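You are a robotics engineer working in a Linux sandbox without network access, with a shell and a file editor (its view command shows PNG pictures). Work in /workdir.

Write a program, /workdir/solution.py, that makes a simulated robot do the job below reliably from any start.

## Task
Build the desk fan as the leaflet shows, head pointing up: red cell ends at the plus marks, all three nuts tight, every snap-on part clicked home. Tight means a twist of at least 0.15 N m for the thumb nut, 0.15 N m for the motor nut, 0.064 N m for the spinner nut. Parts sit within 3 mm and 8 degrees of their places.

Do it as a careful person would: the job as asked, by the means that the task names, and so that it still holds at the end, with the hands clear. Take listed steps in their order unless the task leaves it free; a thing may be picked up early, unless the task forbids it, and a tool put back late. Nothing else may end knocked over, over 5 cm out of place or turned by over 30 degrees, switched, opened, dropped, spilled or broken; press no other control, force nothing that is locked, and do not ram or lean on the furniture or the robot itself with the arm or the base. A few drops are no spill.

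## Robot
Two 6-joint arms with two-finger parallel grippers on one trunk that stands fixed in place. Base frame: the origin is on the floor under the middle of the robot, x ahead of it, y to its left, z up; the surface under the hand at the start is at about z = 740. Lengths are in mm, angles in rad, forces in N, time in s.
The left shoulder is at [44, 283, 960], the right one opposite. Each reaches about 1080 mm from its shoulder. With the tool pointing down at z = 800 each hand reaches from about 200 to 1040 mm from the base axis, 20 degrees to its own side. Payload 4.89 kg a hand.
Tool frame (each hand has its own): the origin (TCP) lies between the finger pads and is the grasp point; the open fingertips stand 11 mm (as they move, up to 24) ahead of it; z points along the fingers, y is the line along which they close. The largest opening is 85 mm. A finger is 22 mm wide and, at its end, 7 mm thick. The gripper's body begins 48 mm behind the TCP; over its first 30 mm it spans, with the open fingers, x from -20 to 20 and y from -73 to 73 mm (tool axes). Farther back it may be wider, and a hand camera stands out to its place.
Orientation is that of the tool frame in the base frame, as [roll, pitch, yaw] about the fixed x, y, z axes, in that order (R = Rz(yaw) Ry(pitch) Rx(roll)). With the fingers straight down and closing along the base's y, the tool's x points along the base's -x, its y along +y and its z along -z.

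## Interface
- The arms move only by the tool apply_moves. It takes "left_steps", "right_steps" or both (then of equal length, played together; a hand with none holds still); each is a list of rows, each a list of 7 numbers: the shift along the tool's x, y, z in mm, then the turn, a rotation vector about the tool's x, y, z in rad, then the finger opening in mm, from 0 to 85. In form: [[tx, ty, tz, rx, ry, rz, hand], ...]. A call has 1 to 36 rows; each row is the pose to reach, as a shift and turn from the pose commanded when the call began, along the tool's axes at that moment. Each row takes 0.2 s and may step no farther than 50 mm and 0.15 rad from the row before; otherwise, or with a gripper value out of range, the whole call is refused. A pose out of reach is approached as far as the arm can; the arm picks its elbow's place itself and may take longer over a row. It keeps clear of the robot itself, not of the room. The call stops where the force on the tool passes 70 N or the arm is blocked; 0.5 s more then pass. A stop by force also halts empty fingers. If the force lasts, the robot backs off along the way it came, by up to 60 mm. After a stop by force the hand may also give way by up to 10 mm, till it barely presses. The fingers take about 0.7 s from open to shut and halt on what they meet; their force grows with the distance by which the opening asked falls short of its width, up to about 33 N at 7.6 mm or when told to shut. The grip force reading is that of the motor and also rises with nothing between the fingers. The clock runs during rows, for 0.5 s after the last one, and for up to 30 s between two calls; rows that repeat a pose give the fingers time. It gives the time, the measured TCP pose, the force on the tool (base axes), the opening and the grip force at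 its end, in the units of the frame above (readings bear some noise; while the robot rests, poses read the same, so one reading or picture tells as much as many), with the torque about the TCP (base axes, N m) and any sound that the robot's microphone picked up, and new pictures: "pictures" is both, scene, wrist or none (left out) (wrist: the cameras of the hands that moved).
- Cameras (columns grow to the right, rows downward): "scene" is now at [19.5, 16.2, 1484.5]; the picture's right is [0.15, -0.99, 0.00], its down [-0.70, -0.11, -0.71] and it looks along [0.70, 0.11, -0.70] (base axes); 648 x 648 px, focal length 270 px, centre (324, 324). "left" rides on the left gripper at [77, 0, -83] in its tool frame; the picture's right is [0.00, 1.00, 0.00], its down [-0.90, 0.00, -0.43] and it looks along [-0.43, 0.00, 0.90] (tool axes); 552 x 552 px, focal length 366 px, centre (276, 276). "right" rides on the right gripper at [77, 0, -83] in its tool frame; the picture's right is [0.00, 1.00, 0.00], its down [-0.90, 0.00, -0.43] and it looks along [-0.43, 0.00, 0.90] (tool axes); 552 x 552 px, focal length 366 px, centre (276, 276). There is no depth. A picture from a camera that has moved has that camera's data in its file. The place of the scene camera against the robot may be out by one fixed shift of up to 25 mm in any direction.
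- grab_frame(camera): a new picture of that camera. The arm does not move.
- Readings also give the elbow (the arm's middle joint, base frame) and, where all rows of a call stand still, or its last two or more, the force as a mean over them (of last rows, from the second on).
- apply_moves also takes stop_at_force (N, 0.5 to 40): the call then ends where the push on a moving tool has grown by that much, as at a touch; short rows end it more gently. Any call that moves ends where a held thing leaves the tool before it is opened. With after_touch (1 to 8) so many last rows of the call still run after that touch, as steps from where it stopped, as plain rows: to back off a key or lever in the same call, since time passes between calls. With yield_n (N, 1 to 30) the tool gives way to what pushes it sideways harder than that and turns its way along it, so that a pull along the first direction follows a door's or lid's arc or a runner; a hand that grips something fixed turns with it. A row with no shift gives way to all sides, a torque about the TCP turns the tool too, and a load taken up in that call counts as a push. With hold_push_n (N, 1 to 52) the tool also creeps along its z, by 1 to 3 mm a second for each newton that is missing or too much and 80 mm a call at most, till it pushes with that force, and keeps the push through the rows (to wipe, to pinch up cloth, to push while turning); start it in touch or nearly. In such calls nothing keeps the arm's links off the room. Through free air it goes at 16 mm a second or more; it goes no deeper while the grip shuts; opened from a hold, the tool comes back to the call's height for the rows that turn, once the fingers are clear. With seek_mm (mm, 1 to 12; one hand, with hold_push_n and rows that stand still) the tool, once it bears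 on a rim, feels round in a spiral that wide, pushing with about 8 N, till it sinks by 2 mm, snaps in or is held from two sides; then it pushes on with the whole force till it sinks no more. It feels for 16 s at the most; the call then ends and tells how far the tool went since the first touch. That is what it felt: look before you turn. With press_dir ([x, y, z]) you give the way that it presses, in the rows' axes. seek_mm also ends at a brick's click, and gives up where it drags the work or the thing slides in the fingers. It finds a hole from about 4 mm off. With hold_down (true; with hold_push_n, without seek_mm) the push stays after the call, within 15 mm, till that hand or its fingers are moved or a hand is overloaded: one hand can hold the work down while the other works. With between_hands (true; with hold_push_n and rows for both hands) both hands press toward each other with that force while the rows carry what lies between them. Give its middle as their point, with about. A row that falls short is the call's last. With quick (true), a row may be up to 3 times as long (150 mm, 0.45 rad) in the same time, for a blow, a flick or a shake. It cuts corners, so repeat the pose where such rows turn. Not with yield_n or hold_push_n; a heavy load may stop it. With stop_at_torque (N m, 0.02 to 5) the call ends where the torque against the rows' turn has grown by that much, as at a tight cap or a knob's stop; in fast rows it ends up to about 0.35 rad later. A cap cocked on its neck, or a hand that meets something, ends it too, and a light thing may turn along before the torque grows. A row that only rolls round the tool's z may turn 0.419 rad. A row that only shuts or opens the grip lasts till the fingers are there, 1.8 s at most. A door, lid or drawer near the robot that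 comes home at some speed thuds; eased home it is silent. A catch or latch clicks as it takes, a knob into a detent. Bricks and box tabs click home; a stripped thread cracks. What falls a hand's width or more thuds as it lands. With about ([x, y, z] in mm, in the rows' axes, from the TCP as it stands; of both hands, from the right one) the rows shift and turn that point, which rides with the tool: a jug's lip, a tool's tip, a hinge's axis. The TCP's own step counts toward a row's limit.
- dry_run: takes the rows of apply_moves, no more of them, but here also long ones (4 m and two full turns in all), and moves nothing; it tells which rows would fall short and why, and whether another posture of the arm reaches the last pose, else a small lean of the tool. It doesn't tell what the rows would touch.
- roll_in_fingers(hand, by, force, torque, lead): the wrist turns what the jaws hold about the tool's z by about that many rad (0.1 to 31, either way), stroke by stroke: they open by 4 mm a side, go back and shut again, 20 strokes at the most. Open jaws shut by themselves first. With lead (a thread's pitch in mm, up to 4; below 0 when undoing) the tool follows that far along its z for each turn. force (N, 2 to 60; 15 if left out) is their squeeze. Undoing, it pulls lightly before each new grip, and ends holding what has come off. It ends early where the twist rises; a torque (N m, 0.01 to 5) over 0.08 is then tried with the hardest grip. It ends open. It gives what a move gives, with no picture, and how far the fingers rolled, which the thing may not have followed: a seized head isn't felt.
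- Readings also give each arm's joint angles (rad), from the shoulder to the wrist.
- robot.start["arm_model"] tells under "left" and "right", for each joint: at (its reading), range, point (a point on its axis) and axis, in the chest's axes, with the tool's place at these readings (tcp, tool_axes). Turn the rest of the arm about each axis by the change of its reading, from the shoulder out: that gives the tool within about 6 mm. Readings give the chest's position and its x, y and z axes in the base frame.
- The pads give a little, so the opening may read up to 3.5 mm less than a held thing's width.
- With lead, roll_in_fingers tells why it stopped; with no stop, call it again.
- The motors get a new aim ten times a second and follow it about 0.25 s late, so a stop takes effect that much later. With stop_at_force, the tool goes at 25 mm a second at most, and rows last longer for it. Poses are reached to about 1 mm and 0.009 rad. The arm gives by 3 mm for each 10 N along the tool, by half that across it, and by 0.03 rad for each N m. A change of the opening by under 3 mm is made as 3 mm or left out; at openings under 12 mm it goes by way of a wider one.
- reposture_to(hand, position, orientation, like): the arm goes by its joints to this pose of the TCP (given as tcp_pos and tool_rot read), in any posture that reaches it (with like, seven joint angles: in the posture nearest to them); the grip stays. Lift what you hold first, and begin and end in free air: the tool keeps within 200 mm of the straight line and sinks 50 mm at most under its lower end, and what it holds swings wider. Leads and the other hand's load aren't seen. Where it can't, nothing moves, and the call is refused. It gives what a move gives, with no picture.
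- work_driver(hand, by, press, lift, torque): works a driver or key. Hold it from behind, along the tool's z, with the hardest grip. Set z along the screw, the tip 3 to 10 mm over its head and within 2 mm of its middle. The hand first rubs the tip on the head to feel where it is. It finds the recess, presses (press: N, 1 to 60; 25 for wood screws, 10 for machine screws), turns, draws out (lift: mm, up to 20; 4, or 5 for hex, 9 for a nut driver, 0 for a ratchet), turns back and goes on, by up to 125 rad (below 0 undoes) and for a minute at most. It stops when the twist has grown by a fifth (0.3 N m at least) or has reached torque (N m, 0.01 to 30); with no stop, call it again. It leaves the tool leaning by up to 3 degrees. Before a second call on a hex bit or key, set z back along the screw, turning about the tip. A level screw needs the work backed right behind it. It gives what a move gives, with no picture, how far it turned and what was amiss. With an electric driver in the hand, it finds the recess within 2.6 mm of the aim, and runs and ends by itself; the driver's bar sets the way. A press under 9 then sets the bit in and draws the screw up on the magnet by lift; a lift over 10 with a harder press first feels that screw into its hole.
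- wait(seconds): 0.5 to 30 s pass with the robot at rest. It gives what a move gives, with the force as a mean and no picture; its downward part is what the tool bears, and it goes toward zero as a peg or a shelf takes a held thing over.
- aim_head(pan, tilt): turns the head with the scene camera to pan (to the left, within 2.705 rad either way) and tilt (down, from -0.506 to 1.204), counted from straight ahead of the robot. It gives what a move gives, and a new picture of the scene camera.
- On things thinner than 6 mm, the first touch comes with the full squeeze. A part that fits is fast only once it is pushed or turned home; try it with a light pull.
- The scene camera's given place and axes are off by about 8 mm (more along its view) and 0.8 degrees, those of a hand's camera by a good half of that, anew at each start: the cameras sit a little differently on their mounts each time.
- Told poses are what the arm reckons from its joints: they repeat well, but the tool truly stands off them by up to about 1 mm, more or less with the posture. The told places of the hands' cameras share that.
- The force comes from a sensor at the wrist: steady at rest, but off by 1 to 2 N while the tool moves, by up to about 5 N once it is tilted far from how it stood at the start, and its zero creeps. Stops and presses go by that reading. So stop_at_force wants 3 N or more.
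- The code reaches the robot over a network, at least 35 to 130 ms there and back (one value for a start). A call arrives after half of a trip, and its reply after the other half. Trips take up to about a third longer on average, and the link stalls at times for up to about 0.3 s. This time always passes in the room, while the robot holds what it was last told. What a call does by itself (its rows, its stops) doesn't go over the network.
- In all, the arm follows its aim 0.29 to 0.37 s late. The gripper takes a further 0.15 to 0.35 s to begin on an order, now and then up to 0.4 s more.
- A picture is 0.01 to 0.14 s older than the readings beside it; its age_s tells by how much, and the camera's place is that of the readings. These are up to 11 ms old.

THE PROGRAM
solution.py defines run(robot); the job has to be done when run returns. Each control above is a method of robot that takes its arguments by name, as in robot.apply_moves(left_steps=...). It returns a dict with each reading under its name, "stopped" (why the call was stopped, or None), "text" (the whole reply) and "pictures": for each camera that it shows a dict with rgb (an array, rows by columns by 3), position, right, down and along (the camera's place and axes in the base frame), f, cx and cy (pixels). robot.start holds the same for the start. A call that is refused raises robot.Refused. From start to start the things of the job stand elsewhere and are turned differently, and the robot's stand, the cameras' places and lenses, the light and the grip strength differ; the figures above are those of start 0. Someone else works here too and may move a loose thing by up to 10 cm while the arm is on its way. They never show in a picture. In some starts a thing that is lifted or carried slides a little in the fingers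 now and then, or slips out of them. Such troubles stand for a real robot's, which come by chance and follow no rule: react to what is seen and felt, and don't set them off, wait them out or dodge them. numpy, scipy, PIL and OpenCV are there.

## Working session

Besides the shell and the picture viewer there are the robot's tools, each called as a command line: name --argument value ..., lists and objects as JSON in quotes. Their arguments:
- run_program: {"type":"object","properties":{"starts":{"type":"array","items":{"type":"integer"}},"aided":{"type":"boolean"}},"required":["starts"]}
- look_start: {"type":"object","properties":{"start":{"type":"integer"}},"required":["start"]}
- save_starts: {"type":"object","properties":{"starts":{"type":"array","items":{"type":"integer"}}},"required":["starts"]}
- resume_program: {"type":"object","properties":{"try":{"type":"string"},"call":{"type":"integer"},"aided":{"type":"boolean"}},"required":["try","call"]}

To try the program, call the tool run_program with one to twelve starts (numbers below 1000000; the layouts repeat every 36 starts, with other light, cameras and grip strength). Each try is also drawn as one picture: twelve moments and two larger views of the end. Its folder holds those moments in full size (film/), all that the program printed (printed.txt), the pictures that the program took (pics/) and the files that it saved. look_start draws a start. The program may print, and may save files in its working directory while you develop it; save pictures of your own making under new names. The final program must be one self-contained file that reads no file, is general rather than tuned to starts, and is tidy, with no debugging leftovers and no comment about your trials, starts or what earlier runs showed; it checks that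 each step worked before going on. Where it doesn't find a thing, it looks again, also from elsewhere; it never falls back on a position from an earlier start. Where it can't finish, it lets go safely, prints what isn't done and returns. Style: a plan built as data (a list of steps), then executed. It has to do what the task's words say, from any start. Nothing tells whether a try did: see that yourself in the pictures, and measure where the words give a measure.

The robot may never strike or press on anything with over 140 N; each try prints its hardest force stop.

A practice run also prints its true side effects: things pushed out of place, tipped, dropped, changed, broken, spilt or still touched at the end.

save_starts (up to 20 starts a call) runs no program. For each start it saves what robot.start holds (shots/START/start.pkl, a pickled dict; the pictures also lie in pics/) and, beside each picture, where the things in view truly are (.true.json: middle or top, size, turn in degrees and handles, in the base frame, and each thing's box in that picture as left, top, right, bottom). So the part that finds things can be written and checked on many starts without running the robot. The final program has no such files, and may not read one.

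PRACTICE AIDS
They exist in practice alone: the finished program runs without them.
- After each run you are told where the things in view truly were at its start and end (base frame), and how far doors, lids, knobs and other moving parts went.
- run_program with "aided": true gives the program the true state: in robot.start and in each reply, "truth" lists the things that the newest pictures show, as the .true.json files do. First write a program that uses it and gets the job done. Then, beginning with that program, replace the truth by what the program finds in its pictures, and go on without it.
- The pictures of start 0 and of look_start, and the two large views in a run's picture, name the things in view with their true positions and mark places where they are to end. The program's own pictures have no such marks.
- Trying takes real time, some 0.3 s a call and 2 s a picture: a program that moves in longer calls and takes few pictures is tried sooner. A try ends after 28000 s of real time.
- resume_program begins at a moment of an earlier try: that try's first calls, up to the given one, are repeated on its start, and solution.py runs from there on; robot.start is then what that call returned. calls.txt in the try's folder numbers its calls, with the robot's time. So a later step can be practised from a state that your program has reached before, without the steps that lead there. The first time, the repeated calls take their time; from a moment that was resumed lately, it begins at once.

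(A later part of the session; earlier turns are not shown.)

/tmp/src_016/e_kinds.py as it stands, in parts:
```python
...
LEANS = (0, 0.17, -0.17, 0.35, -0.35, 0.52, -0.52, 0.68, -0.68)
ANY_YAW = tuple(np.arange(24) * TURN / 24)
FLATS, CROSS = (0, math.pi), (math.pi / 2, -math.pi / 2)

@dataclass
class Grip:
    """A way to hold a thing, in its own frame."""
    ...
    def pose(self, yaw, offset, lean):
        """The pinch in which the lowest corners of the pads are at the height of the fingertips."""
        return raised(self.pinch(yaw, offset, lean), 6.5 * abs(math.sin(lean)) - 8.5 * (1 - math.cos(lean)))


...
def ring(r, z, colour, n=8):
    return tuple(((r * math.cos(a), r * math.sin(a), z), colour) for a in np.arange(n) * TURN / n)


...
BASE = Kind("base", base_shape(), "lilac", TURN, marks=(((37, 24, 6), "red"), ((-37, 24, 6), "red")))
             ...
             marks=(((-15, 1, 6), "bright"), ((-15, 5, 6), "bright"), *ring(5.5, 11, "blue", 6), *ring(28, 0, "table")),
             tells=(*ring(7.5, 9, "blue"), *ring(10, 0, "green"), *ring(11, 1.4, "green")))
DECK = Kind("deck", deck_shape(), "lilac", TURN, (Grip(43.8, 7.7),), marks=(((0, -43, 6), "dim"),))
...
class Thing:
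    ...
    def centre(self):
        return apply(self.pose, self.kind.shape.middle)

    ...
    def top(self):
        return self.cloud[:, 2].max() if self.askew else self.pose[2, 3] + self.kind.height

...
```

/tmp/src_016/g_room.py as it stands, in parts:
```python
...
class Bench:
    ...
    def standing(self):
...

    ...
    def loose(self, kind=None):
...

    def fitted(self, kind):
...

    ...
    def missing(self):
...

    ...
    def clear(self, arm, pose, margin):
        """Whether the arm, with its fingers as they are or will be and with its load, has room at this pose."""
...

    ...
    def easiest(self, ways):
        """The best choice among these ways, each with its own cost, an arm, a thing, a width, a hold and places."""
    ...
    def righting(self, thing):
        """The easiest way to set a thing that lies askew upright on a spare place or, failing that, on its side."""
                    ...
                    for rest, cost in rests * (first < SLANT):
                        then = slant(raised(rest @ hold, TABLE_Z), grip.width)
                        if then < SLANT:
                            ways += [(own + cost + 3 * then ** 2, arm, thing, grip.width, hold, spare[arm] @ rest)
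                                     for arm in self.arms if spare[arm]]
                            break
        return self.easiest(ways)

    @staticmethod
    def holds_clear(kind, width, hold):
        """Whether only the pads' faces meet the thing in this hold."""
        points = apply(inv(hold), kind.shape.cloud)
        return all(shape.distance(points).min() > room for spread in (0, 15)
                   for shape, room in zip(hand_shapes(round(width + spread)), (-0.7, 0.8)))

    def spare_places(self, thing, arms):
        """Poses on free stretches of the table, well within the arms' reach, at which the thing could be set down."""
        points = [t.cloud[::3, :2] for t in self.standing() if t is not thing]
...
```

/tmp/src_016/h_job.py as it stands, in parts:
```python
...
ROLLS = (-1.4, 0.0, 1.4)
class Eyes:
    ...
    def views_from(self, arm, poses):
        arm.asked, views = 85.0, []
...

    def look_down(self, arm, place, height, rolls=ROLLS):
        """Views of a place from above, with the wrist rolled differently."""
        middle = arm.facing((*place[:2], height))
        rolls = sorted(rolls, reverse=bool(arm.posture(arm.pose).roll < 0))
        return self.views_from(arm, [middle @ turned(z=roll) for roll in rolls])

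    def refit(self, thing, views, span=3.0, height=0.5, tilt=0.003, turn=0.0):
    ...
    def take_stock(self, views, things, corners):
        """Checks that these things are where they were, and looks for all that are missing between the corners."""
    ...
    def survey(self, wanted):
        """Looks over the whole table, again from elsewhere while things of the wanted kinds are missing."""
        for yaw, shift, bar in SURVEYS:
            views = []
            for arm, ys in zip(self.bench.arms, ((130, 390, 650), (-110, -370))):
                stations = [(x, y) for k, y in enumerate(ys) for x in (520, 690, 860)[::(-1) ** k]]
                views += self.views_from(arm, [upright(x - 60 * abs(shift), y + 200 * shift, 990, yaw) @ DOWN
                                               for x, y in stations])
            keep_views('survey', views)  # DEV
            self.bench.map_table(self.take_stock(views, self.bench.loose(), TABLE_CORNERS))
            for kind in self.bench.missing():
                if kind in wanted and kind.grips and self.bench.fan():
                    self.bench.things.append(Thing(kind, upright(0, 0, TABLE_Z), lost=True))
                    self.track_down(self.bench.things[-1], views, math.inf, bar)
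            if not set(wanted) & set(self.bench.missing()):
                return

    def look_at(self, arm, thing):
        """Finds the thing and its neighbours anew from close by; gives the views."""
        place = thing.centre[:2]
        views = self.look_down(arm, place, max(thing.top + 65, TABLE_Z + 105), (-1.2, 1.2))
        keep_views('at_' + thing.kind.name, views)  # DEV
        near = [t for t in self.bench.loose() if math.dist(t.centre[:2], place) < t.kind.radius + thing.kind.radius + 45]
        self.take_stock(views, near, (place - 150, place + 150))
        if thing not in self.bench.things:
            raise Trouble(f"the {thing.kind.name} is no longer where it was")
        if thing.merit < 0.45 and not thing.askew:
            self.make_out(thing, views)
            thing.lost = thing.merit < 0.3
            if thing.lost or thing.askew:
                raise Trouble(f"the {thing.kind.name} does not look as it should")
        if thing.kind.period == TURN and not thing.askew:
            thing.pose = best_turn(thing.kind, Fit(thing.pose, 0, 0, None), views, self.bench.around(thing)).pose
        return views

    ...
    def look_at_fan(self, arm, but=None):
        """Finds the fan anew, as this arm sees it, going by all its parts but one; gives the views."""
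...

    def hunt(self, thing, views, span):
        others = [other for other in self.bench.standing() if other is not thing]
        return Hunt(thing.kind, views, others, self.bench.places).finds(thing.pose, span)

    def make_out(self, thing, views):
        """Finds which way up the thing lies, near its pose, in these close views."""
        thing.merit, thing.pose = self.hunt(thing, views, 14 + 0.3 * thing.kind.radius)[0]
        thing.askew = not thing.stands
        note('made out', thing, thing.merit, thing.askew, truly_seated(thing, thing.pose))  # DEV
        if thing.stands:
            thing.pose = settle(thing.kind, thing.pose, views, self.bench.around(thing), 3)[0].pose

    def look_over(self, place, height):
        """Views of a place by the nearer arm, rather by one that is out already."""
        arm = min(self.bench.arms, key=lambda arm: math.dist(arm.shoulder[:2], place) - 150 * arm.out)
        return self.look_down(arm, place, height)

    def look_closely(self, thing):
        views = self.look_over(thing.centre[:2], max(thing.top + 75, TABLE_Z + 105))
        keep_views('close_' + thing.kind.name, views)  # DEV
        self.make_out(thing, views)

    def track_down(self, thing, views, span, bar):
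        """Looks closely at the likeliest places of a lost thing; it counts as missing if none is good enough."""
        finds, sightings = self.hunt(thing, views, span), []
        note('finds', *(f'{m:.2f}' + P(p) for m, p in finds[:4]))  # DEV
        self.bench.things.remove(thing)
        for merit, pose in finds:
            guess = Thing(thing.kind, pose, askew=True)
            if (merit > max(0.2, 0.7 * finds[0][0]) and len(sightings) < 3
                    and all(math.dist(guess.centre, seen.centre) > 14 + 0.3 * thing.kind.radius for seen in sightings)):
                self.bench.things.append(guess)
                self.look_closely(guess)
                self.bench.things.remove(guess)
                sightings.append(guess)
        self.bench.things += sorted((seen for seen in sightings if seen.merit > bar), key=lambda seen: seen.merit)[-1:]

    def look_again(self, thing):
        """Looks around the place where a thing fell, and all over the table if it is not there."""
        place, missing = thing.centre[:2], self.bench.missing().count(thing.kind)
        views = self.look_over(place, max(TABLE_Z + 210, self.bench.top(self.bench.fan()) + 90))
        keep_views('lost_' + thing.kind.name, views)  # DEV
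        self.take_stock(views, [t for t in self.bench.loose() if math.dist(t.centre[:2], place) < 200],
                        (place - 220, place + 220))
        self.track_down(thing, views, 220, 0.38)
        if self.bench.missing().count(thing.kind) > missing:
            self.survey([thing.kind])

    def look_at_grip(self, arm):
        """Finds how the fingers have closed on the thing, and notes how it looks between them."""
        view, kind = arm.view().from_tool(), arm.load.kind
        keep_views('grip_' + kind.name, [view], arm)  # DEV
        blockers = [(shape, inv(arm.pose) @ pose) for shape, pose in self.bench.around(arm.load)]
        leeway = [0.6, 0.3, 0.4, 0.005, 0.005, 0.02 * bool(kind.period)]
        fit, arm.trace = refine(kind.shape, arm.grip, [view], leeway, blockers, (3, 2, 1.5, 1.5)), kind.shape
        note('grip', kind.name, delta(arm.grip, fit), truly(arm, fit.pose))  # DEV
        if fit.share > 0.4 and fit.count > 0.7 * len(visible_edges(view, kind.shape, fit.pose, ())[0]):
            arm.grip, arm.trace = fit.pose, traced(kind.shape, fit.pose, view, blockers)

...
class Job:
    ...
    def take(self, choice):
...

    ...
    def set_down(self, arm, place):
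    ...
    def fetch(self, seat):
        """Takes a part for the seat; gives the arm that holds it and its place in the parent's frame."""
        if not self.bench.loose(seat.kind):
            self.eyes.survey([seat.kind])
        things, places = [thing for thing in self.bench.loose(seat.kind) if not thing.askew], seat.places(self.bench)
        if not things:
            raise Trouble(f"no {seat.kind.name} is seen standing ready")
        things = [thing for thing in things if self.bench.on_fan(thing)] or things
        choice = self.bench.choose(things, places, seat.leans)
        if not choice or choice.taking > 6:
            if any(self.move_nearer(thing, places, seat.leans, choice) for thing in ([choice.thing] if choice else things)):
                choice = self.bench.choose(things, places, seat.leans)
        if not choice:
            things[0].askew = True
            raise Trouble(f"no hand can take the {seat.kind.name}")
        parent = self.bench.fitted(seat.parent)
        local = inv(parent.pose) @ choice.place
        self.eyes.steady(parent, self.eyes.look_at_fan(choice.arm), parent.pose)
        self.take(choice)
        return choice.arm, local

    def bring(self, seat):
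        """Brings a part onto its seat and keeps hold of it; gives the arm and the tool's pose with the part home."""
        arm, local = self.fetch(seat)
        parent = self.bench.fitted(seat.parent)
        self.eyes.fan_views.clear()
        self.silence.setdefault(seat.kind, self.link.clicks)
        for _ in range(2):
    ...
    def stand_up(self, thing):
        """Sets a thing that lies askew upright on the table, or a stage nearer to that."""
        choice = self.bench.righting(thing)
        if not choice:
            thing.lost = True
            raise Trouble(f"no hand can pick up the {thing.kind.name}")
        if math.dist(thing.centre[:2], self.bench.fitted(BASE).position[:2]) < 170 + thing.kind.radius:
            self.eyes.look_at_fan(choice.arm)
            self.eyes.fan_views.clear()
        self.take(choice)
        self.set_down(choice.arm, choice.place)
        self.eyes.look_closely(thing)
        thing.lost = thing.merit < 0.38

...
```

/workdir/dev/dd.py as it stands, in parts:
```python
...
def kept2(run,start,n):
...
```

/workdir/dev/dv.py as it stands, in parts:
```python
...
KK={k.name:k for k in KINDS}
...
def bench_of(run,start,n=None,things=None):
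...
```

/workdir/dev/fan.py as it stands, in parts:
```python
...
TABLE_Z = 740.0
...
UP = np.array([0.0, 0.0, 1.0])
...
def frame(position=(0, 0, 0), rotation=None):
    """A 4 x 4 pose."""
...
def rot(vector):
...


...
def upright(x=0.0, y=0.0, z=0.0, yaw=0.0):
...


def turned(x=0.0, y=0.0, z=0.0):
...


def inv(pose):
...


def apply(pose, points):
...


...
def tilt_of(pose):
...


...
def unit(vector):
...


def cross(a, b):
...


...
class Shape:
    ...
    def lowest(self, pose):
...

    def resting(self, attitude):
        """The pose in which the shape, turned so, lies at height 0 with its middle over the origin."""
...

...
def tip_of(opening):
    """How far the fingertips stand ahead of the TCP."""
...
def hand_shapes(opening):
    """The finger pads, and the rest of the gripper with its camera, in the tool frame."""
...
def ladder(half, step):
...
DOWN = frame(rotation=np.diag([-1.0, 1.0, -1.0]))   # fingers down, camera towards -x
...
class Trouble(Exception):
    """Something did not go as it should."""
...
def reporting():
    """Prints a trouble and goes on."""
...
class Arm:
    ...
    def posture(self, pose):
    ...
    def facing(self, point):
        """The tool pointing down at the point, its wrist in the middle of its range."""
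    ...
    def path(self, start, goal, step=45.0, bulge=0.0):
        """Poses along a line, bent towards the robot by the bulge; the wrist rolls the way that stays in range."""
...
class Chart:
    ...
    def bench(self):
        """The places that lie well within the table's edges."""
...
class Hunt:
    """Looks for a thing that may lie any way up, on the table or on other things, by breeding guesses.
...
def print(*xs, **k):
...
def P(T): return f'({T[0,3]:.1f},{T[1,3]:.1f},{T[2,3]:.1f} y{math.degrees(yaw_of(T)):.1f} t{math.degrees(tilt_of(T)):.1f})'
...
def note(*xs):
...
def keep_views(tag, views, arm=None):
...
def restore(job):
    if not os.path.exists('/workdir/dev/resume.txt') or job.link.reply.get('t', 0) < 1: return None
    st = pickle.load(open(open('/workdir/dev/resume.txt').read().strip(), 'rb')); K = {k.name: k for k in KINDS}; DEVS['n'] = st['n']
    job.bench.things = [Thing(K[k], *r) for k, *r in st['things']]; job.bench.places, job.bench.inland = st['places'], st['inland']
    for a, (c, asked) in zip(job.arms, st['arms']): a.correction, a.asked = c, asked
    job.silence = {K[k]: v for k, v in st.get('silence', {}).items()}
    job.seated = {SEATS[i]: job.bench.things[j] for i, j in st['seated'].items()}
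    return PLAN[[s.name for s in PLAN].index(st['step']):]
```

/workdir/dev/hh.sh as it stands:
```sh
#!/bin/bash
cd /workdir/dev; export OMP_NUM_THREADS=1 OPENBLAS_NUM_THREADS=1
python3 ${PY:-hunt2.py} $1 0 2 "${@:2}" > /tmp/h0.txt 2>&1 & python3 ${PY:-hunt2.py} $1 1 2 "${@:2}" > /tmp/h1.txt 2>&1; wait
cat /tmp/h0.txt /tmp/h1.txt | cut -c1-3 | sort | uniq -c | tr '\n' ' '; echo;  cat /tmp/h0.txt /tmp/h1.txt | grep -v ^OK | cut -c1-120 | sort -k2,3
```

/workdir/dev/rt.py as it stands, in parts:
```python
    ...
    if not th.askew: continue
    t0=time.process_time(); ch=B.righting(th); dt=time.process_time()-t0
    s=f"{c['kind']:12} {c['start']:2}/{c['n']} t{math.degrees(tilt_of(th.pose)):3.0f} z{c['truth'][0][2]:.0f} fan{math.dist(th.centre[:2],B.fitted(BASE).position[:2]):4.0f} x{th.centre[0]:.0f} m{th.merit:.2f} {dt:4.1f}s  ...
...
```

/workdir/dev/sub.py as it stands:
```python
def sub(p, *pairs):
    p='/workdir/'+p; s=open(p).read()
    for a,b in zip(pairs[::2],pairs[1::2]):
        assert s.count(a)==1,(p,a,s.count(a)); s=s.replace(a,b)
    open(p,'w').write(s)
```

```bash
cd /workdir && sed -n '/^def board_shape/,/^def /p;/^def cell_shape/,/^def /p;/^def hand_shapes/,$p;/^def tip_of/,/^def /p' src/b_shapes.py | grep -v '^$' | cut -c1-140 | head -50
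```

```text
def cell_shape():
    """It lies along x, the red end towards +x."""
    s = Shape(frame((0, 0, 9), rot((0, math.pi / 2, 0)))).tube(0, 9.1, -32.3, 32.3)
    return s.circle(8.9, -32.2, n=24).circle(8.9, 32.2, n=24).circle(9.1, 23.3, n=24).outline(9.15, -32, 32, n=16)
def board_shape():
def board_shape():
    s = Shape().box(-20, 20, -12, 12, 0, 1.4).tube(0, 7.5, 0, 11.3).tube(0, 3, 0, 31).box(-18, -12, -2, 8, 0, 6.5)
    s.rect(-20.1, 20.1, -12.05, 12.05, 1.3, 12, 8).rect(-18, -12, -2, 8, 6.5, 3, 4)
    return s.circle(7.5, 11.3, n=24).outline(7.5, 2, 11, n=4).outline(2.95, 13, 30, n=8).circle(2.2, 31, n=10)
def deck_shape():
def tip_of(opening):
    """How far the fingertips stand ahead of the TCP."""
    return math.sqrt(57.49 ** 2 - (opening / 2 - 5.5) ** 2) - 33.0
def finger_shape(opening):
def hand_shapes(opening):
    """The finger pads, and the rest of the gripper with its camera, in the tool frame."""
    tip, half, pads, body = tip_of(opening), opening / 2, Shape(), Shape()
    body.box(-20, 20, -24, 24, -70, -48).box(-20, 20, -42, 42, -100, -62).box(-56, 100, -25, 25, -121, -81)
    body.tube(0, 42, -170, -85)
    root, knee = (half + 7.5, tip - 46), (half + 25.5, tip - 51)
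    links = ((19.5, root, (13, -82), 4), (14, root, knee, 3), (14, knee, (min(55 + half / 3, 66), -63 - half / 1.8), 4))
    for g in SIDES:
        for x, short in ((5.5, 0), (9, 1.3), (11, 4)):
            pads.box(-x, x, g * half, g * (half + 6.75), tip - 37.3, tip - short)
        body.box(-7, 7, g * (half + 6), g * (half + 13), tip - 45, tip - 5)
        for x, a, b, n in links:
            for y, z in np.linspace(a, b, n):
                body.box(-x, x, g * (y - 6), g * (y + 6), z - 6, z + 6)
    return pads, body
def pad_shape(opening):
    """The edges of the finger pads that stand out in the hand's picture."""
    tip, s = tip_of(opening), Shape()
    for g in SIDES:
        inner, outer = g * (opening / 2 + 0.1), g * (opening / 2 + 6.75)
        s.line((-11, inner, tip - 37), (-11, inner, tip - 5), 12).line((-6, inner, tip), (6, inner, tip), 6)
        s.line((10.4, inner, tip - 2.4), (10.4, outer, tip - 2.4), 5)
        s.line((11, inner + g * 1.4, tip - 37.3), (11, outer, tip - 37.3), 4)
        s.line((11, outer, tip - 37), (11, outer, tip - 5), 12)
    return s
```

```bash
cd /workdir && cat > /tmp/e.py <<'EOF'
import sys; sys.path.insert(0,'/workdir/dev')
from sub import sub
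sub('src/e_kinds.py',
'''*ring(10, 0, "green"), *ring(11, 1.4, "green")))''',
'''*ring(10, 0, "green"), *ring(11, 1.4, "green")),
             rescues=(Grip(24.1, -3.3, FLATS), Grip(40.2, -3.3, CROSS)))''')
sub('src/g_room.py',
'''@dataclass
class Choice:''','''def pinched(points, offset, tip):
    """The middle and width of what pads at this offset and depth close on, if it would stay between them."""
    outside = np.maximum(np.abs(points[:, 0] - offset) - 9, points[:, 2] - tip + 2)
    held, near = points[outside < 0], points[outside < 4.6]
    if len(held):
        low, high = held[:, 1].min(), held[:, 1].max()
        a, b = held[held[:, 1] < low + 0.5, ::2], held[held[:, 1] > high - 0.5, ::2]
        opposed = np.maximum(a.min(0) - b.max(0), b.min(0) - a.max(0)).max() < 1 + 0.1 * (high - low)
        if opposed and np.ptp(near[:, 1]) - 0.7 < high - low < 68:
            return (low + high) / 2, high - low
    return None


@dataclass
class Choice:''',
'''    @staticmethod
    def holds_clear''','''    def plucking(self, thing):
        """The easiest way to lift a small thing by any two opposite sides and lay it on a spare place as it is."""
        shape, ways = thing.kind.shape, []
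        places = {arm: [place @ shape.resting(thing.pose) for place in self.spare_places(thing, [arm])]
                  for arm in self.arms}
        lines = np.vstack([UP, -UP, [rot(yaw * UP)[0] for yaw in ANY_YAW]]) @ (thing.pose @ shape.laid)[:3, :3].T
        for line, lean in product(lines[np.abs(lines[:, 2]) < 0.75], LEANS):
            ahead = rot(lean * line) @ unit(line[2] * line - UP)
            axes = inv(thing.pose) @ frame(thing.centre, np.c_[cross(line, ahead), line, ahead])
            points = apply(inv(axes), shape.cloud)
            for offset, depth in product(ladder(thing.kind.radius + 6, 7), (24, 18, 13, 9, 6)):
                tip = points[np.abs(points[:, 0] - offset) < 9, 2].min(initial=99) + depth
                middle, width = pinched(points, offset, tip) or (0, 0)
                hold = axes @ frame((offset, middle, tip - tip_of(width)))
                if width > 1 and hand_shapes(round(width))[0].lowest(thing.pose @ hold) > TABLE_Z + 0.7:
                    own = 4 * abs(lean) + 6 * abs(line[2]) + 0.15 * abs(offset) + 30 / depth
                    ways += [(own, arm, thing, width, hold, places[arm]) for arm in self.arms]
        return self.easiest(ways)

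    @staticmethod
    def holds_clear''')
sub('src/h_job.py',
'''    def look_down(self, arm, place, height, rolls=ROLLS):
        """Views of a place from above, with the wrist rolled differently."""
        middle = arm.facing((*place[:2], height))
        rolls = sorted(rolls, reverse=bool(arm.posture(arm.pose).roll < 0))
        return self.views_from(arm, [middle @ turned(z=roll) for roll in rolls])
''','''    def look_down(self, arm, place, height, rolls=ROLLS, back=0):
        """Views of a place from above, with the wrist rolled differently and the camera drawn back by so much."""
        middle = arm.facing((*place[:2], height))
        rolls = sorted(rolls, reverse=bool(arm.posture(arm.pose).roll < 0))
        return self.views_from(arm, [middle @ turned(z=roll) @ frame((back, 0, 0)) for roll in rolls])

    def close_views(self, arm, thing, rolls):
        """Views of a thing from close by; from outside if it lies in the shadow of the fan's head."""
        height, fan = max(thing.top + 65, TABLE_Z + 105), self.bench.fan()
        outward = (thing.centre - fan[0].position)[:2]
        if 68 < np.linalg.norm(outward) < 112 and thing.top < self.bench.top(fan) - 50:
            roll = arm.posture(upright(*thing.centre, math.atan2(*-outward[::-1])) @ DOWN).roll
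            return self.look_down(arm, thing.centre, height, 0.55 * np.array(rolls) - np.clip(roll, -1.9, 1.9), 45)
        return self.look_down(arm, thing.centre, height, rolls)

    def nearer_arm(self, place):
        """The arm to look at a place with, rather one that is out already."""
        return min(self.bench.arms, key=lambda arm: math.dist(arm.shoulder[:2], place[:2]) - 150 * arm.out)
''',
'''            views = []
            for arm, ys''','''            views, known = [], list(self.bench.things)
            for arm, ys''',
'''            for kind in self.bench.missing():
                if kind in wanted and kind.grips and self.bench.fan():
                    self.bench.things.append(Thing(kind, upright(0, 0, TABLE_Z), lost=True))
                    self.track_down(self.bench.things[-1], views, math.inf, bar)
''','''            for thing in self.bench.loose():
                if known and thing not in known and thing.kind.grips and self.bench.fan():
                    with reporting():
                        self.look_at(self.nearer_arm(thing.position), thing)
            for kind in self.bench.missing():
                if kind in wanted and kind.grips and self.bench.fan():
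                    self.track_down(kind, upright(), views, math.inf, bar) or self.search_fan(kind, bar - 0.1)
''',
'''        place = thing.centre[:2]
        views = self.look_down(arm, place, max(thing.top + 65, TABLE_Z + 105), (-1.2, 1.2))
''','''        place, views = thing.centre[:2], self.close_views(arm, thing, (-1.2, 1.2))
''',
'''        if thing not in self.bench.things:
            raise Trouble(f"the {thing.kind.name} is no longer where it was")
        if thing.merit < 0.45 and not thing.askew:
            self.make_out(thing, views)
            thing.lost = thing.merit < 0.3
            if thing.lost or thing.askew:
                raise Trouble(f"the {thing.kind.name} does not look as it should")
''','''        if thing in self.bench.things and thing.merit < 0.45 and not thing.askew:
            self.bench.things.remove(thing)
        if thing not in self.bench.things:
            if thing.kind in self.bench.missing():
                self.make_out(thing, views)
                self.bench.things += [thing] * (thing.merit > 0.36)
            if thing not in self.bench.things or thing.askew:
                raise Trouble(f"the {thing.kind.name} is no longer as it was")
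''',
'''    def hunt(self, thing, views, span):
        others = [other for other in self.bench.standing() if other is not thing]
        return Hunt(thing.kind, views, others, self.bench.places).finds(thing.pose, span)

''','',
'''        thing.merit, thing.pose = self.hunt(thing, views, 14 + 0.3 * thing.kind.radius)[0]
''','''        hunt = Hunt(thing.kind, views, [t for t in self.bench.standing() if t is not thing], self.bench.places)
        thing.merit, thing.pose = hunt.finds(thing.pose, 16 + 0.3 * thing.kind.radius)[0]
''')
s=open('src/h_job.py').read()
a,b=s.index('    def look_over(self'),s.index('    def look_at_grip(')
s=s[:a]+'''    def look_closely(self, thing):
        views = self.close_views(self.nearer_arm(thing.centre), thing, ROLLS)
        keep_views('close_' + thing.kind.name, views)  # DEV
        self.make_out(thing, views)

    def track_down(self, kind, pose, views, span, bar):
        """Looks closely at the likeliest places of a missing thing; tells whether one of them was good enough."""
        finds, sightings = Hunt(kind, views, self.bench.standing(), self.bench.places).finds(pose, span), []
        note('finds', *(f'{m:.2f}' + P(p) for m, p in finds[:4]))  # DEV
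        for merit, found in finds:
            guess = Thing(kind, found, askew=True)
            if (merit > max(0.17, 0.7 * finds[0][0]) and len(sightings) < 3
                    and all(math.dist(guess.centre, seen.centre) > 16 + 0.3 * kind.radius for seen in sightings)):
                self.bench.things.append(guess)
                try:
                    self.look_closely(guess)
                finally:
                    self.bench.things.remove(guess)
                sightings.append(guess)
        good = sorted((seen for seen in sightings if seen.merit > bar), key=lambda seen: seen.merit)
        self.bench.things += good[-1:]
        return bool(good)

    def search_fan(self, kind, bar):
        """Looks into the fan and under its head from all sides; tells whether the missing thing was found."""
        base = self.bench.fitted(BASE)
        arm = self.nearer_arm(base.position)
        views = self.look_at_fan(arm) + self.look_down(arm, base.position, TABLE_Z + 150, (-2.4, -0.8, 0.8, 2.4), 100)
        keep_views('round_' + kind.name, views)  # DEV
        self.fan_views.clear()
        return self.track_down(kind, base.pose, views, 115, bar)

    def look_again(self, thing):
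        """Looks around the place where a thing fell, then round the fan, then all over the table."""
        kind, place = thing.kind, thing.centre[:2]
        height = max(TABLE_Z + 210, self.bench.top(self.bench.fan()) + 90)
        views = self.look_down(self.nearer_arm(place), place, height)
        keep_views('lost_' + thing.kind.name, views)  # DEV
        self.take_stock(views, [t for t in self.bench.loose() if math.dist(t.centre[:2], place) < 200],
                        (place - 220, place + 220))
        self.bench.things.remove(thing)
        if not (self.track_down(kind, thing.pose, views, 220, 0.38) or self.search_fan(kind, 0.34)):
            self.survey([kind])

'''+s[b:]
open('src/h_job.py','w').write(s)
sub('src/h_job.py',
'''        choice = self.bench.righting(thing)
        if not choice:''','''        choice = self.bench.righting(thing) or thing.kind.radius < 40 and self.bench.plucking(thing)
        if not choice:''',
'''        self.take(choice)
        self.set_down(choice.arm, choice.place)
        self.eyes.look_closely(thing)
        thing.lost = thing.merit < 0.38
''','''        try:
            self.take(choice)
        except Trouble:
            thing.lost = choice.arm.load is not thing
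            raise
        self.set_down(choice.arm, choice.place)
        self.eyes.look_closely(thing)
        thing.lost = thing.merit < 0.38
''')
EOF
python /tmp/e.py && dev/build.sh && cd dev && sed -i 's/t0=time.process_time(); ch=B.righting(th); dt/t0=time.process_time(); ch=B.righting(th)\n    if ch and not kinds: continue\n    ch=ch or (th.kind.radius<40 and B.plucking(th)); dt/' rt.py && cat > /tmp/p.py <<'EOF'
import sys; sys.path.insert(0,'/workdir/dev')
from dd import *
import time
for st,n,k in ((6,466,'pivot cap'),(8,144,'cell'),(1,653,'motor'),(4,655,'motor'),(7,823,'motor')):
    V,T,_=kept2('016',st,n); B=bench_of('016',st,n,things=T); K=KK[k]; th=[t for t in T if t.kind is K and (t.lost or t.askew)][0]
    th.merit,th.pose=Hunt(K,V,[t for t in T if t is not th],B.places).finds(th.pose,25 if k!='motor' else 150)[0]; th.lost=False; th.askew=True
    for f in (B.righting,B.plucking):
        t0=time.process_time(); ch=f(th); print(st,k,P(th.pose),f.__name__,f'{time.process_time()-t0:.0f}s',ch and f'c{ch.cost:.0f}/{ch.taking:.0f} w{ch.width:.1f} slant {math.degrees(tilt_of(th.pose@ch.hold@DOWN)):.0f}',flush=True)
EOF
export OMP_NUM_THREADS=1; python /tmp/p.py > /tmp/a0.txt 2>&1 & python rt.py 0 1 "speed board" > /tmp/a1.txt 2>&1;  python rt.py 0 1 >> /tmp/a1.txt 2>&1; wait; cat /tmp/a0.txt /tmp/a1.txt | cut -c1-150
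```

```text
6 pivot cap (742.8,125.9,844.0) yaw 38.4 tilt 96.7 righting 0s None
6 pivot cap (742.8,125.9,844.0) yaw 38.4 tilt 96.7 plucking 1s c5/4 w15.9 slant 7
8 cell (751.1,171.5,754.9) yaw -18.4 tilt 0.8 righting 3s None
8 cell (751.1,171.5,754.9) yaw -18.4 tilt 0.8 plucking 23s c15/14 w64.6 slant 10
1 motor (640.8,162.7,836.1) yaw -89.5 tilt 50.4 righting 5s c5/4 w24.0 slant 14
1 motor (640.8,162.7,836.1) yaw -89.5 tilt 50.4 plucking 2s c5/4 w24.1 slant 1
4 motor (591.1,116.5,842.6) yaw 62.9 tilt 59.6 righting 0s c4/3 w6.0 slant 33
4 motor (591.1,116.5,842.6) yaw 62.9 tilt 59.6 plucking 1s c5/4 w31.5 slant 9
7 motor (689.7,86.8,829.6) yaw -108.8 tilt 27.1 righting 1s c3/2 w6.0 slant 9
7 motor (689.7,86.8,829.6) yaw -108.8 tilt 27.1 plucking 1s c4/3 w5.9 slant 0
OK  speed board   0/327 t110 z747 fan 117 x833 m0.47  0.3s c17/15 w40.2 slants 11->9 rest 90
OK  speed board   3/100 t120 z756 fan  51 x766 m0.49  5.3s c12/10 w1.4000000000000057 slants 41->41 rest 120
OK  speed board   4/154 t  1 z767 fan  43 x549 m0.28  4.6s c3/2 w6 slants 1->0 rest 0
NO  domed guard  19/739 t180 z759 fan 299 x949 m0.69  0.2s 
NO  domed guard   6/629 t180 z759 fan 244 x903 m0.73  0.2s 
NO  domed guard   7/612 t173 z762 fan 193 x713 m0.53  0.2s 
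NO  motor         6/552 t 89 z756 fan 283 x1034 m0.35  0.6s 
OK  motor nut     4/180 t 23 z764 fan  42 x612 m0.65 11.6s c16/15 w48.096800100100694 slants 13->13 rest 23
OK  pivot cap     0/277 t170 z761 fan  56 x767 m0.65  4.0s c13/12 w41.20000000000004 slants 20->20 rest 170
OK  push pin      1/567 t179 z830 fan   7 x644 m0.67 29.1s c17/16 w5.0378658827021425 slants 30->30 rest 179
NO  push pin      4/206 t 89 z752 fan  23 x612 m0.47  4.4s 
NO  rotor         1/644 t180 z751 fan 220 x619 m0.50  0.2s 
NO  rotor        19/611 t135 z864 fan  30 x835 m0.22  0.2s 
OK  speed board   3/100 t120 z756 fan  51 x766 m0.49  4.6s c12/10 w1.4000000000000057 slants 41->41 rest 120
```

```bash
cd /workdir && cat > /tmp/e.py <<'EOF'
import sys; sys.path.insert(0,'/workdir/dev')
from sub import sub
sub('src/h_job.py',
'''        height, fan = max(thing.top + 65, TABLE_Z + 105), self.bench.fan()
        outward = (thing.centre - fan[0].position)[:2]
        if 68 < np.linalg.norm(outward) < 112 and thing.top < self.bench.top(fan) - 50:''',
'''        height, outward = max(thing.top + 65, TABLE_Z + 105), (thing.centre - self.bench.fitted(BASE).position)[:2]
        if 68 < np.linalg.norm(outward) < 112 and thing.top < self.bench.top(self.bench.fan()) - 50:''')
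EOF
python /tmp/e.py; dev/build.sh; cd dev; export OMP_NUM_THREADS=1; timeout 300 python fake.py 5 6 | grep -v "heard\|presser"; python -m pyflakes fan.py 2>&1 | head; cp ../solution.py /tmp/sol_017.py; (nice -n 15 ./hh.sh near > /tmp/near.txt 2>&1; nice -n 15 ./hh.sh far > /tmp/far.txt 2>&1) > /dev/null 2>&1 &
```

```text
#### start 5
The fan is built.
t 1325 calls 755 pics 184 cpu 43
#### start 6
  [234] set down motor nut(640.0,-130.0,736.0 y-0.0 t0.0)
The fan is built.
t 1374 calls 770 pics 185 cpu 45
python3.13: No module named pyflakes
```

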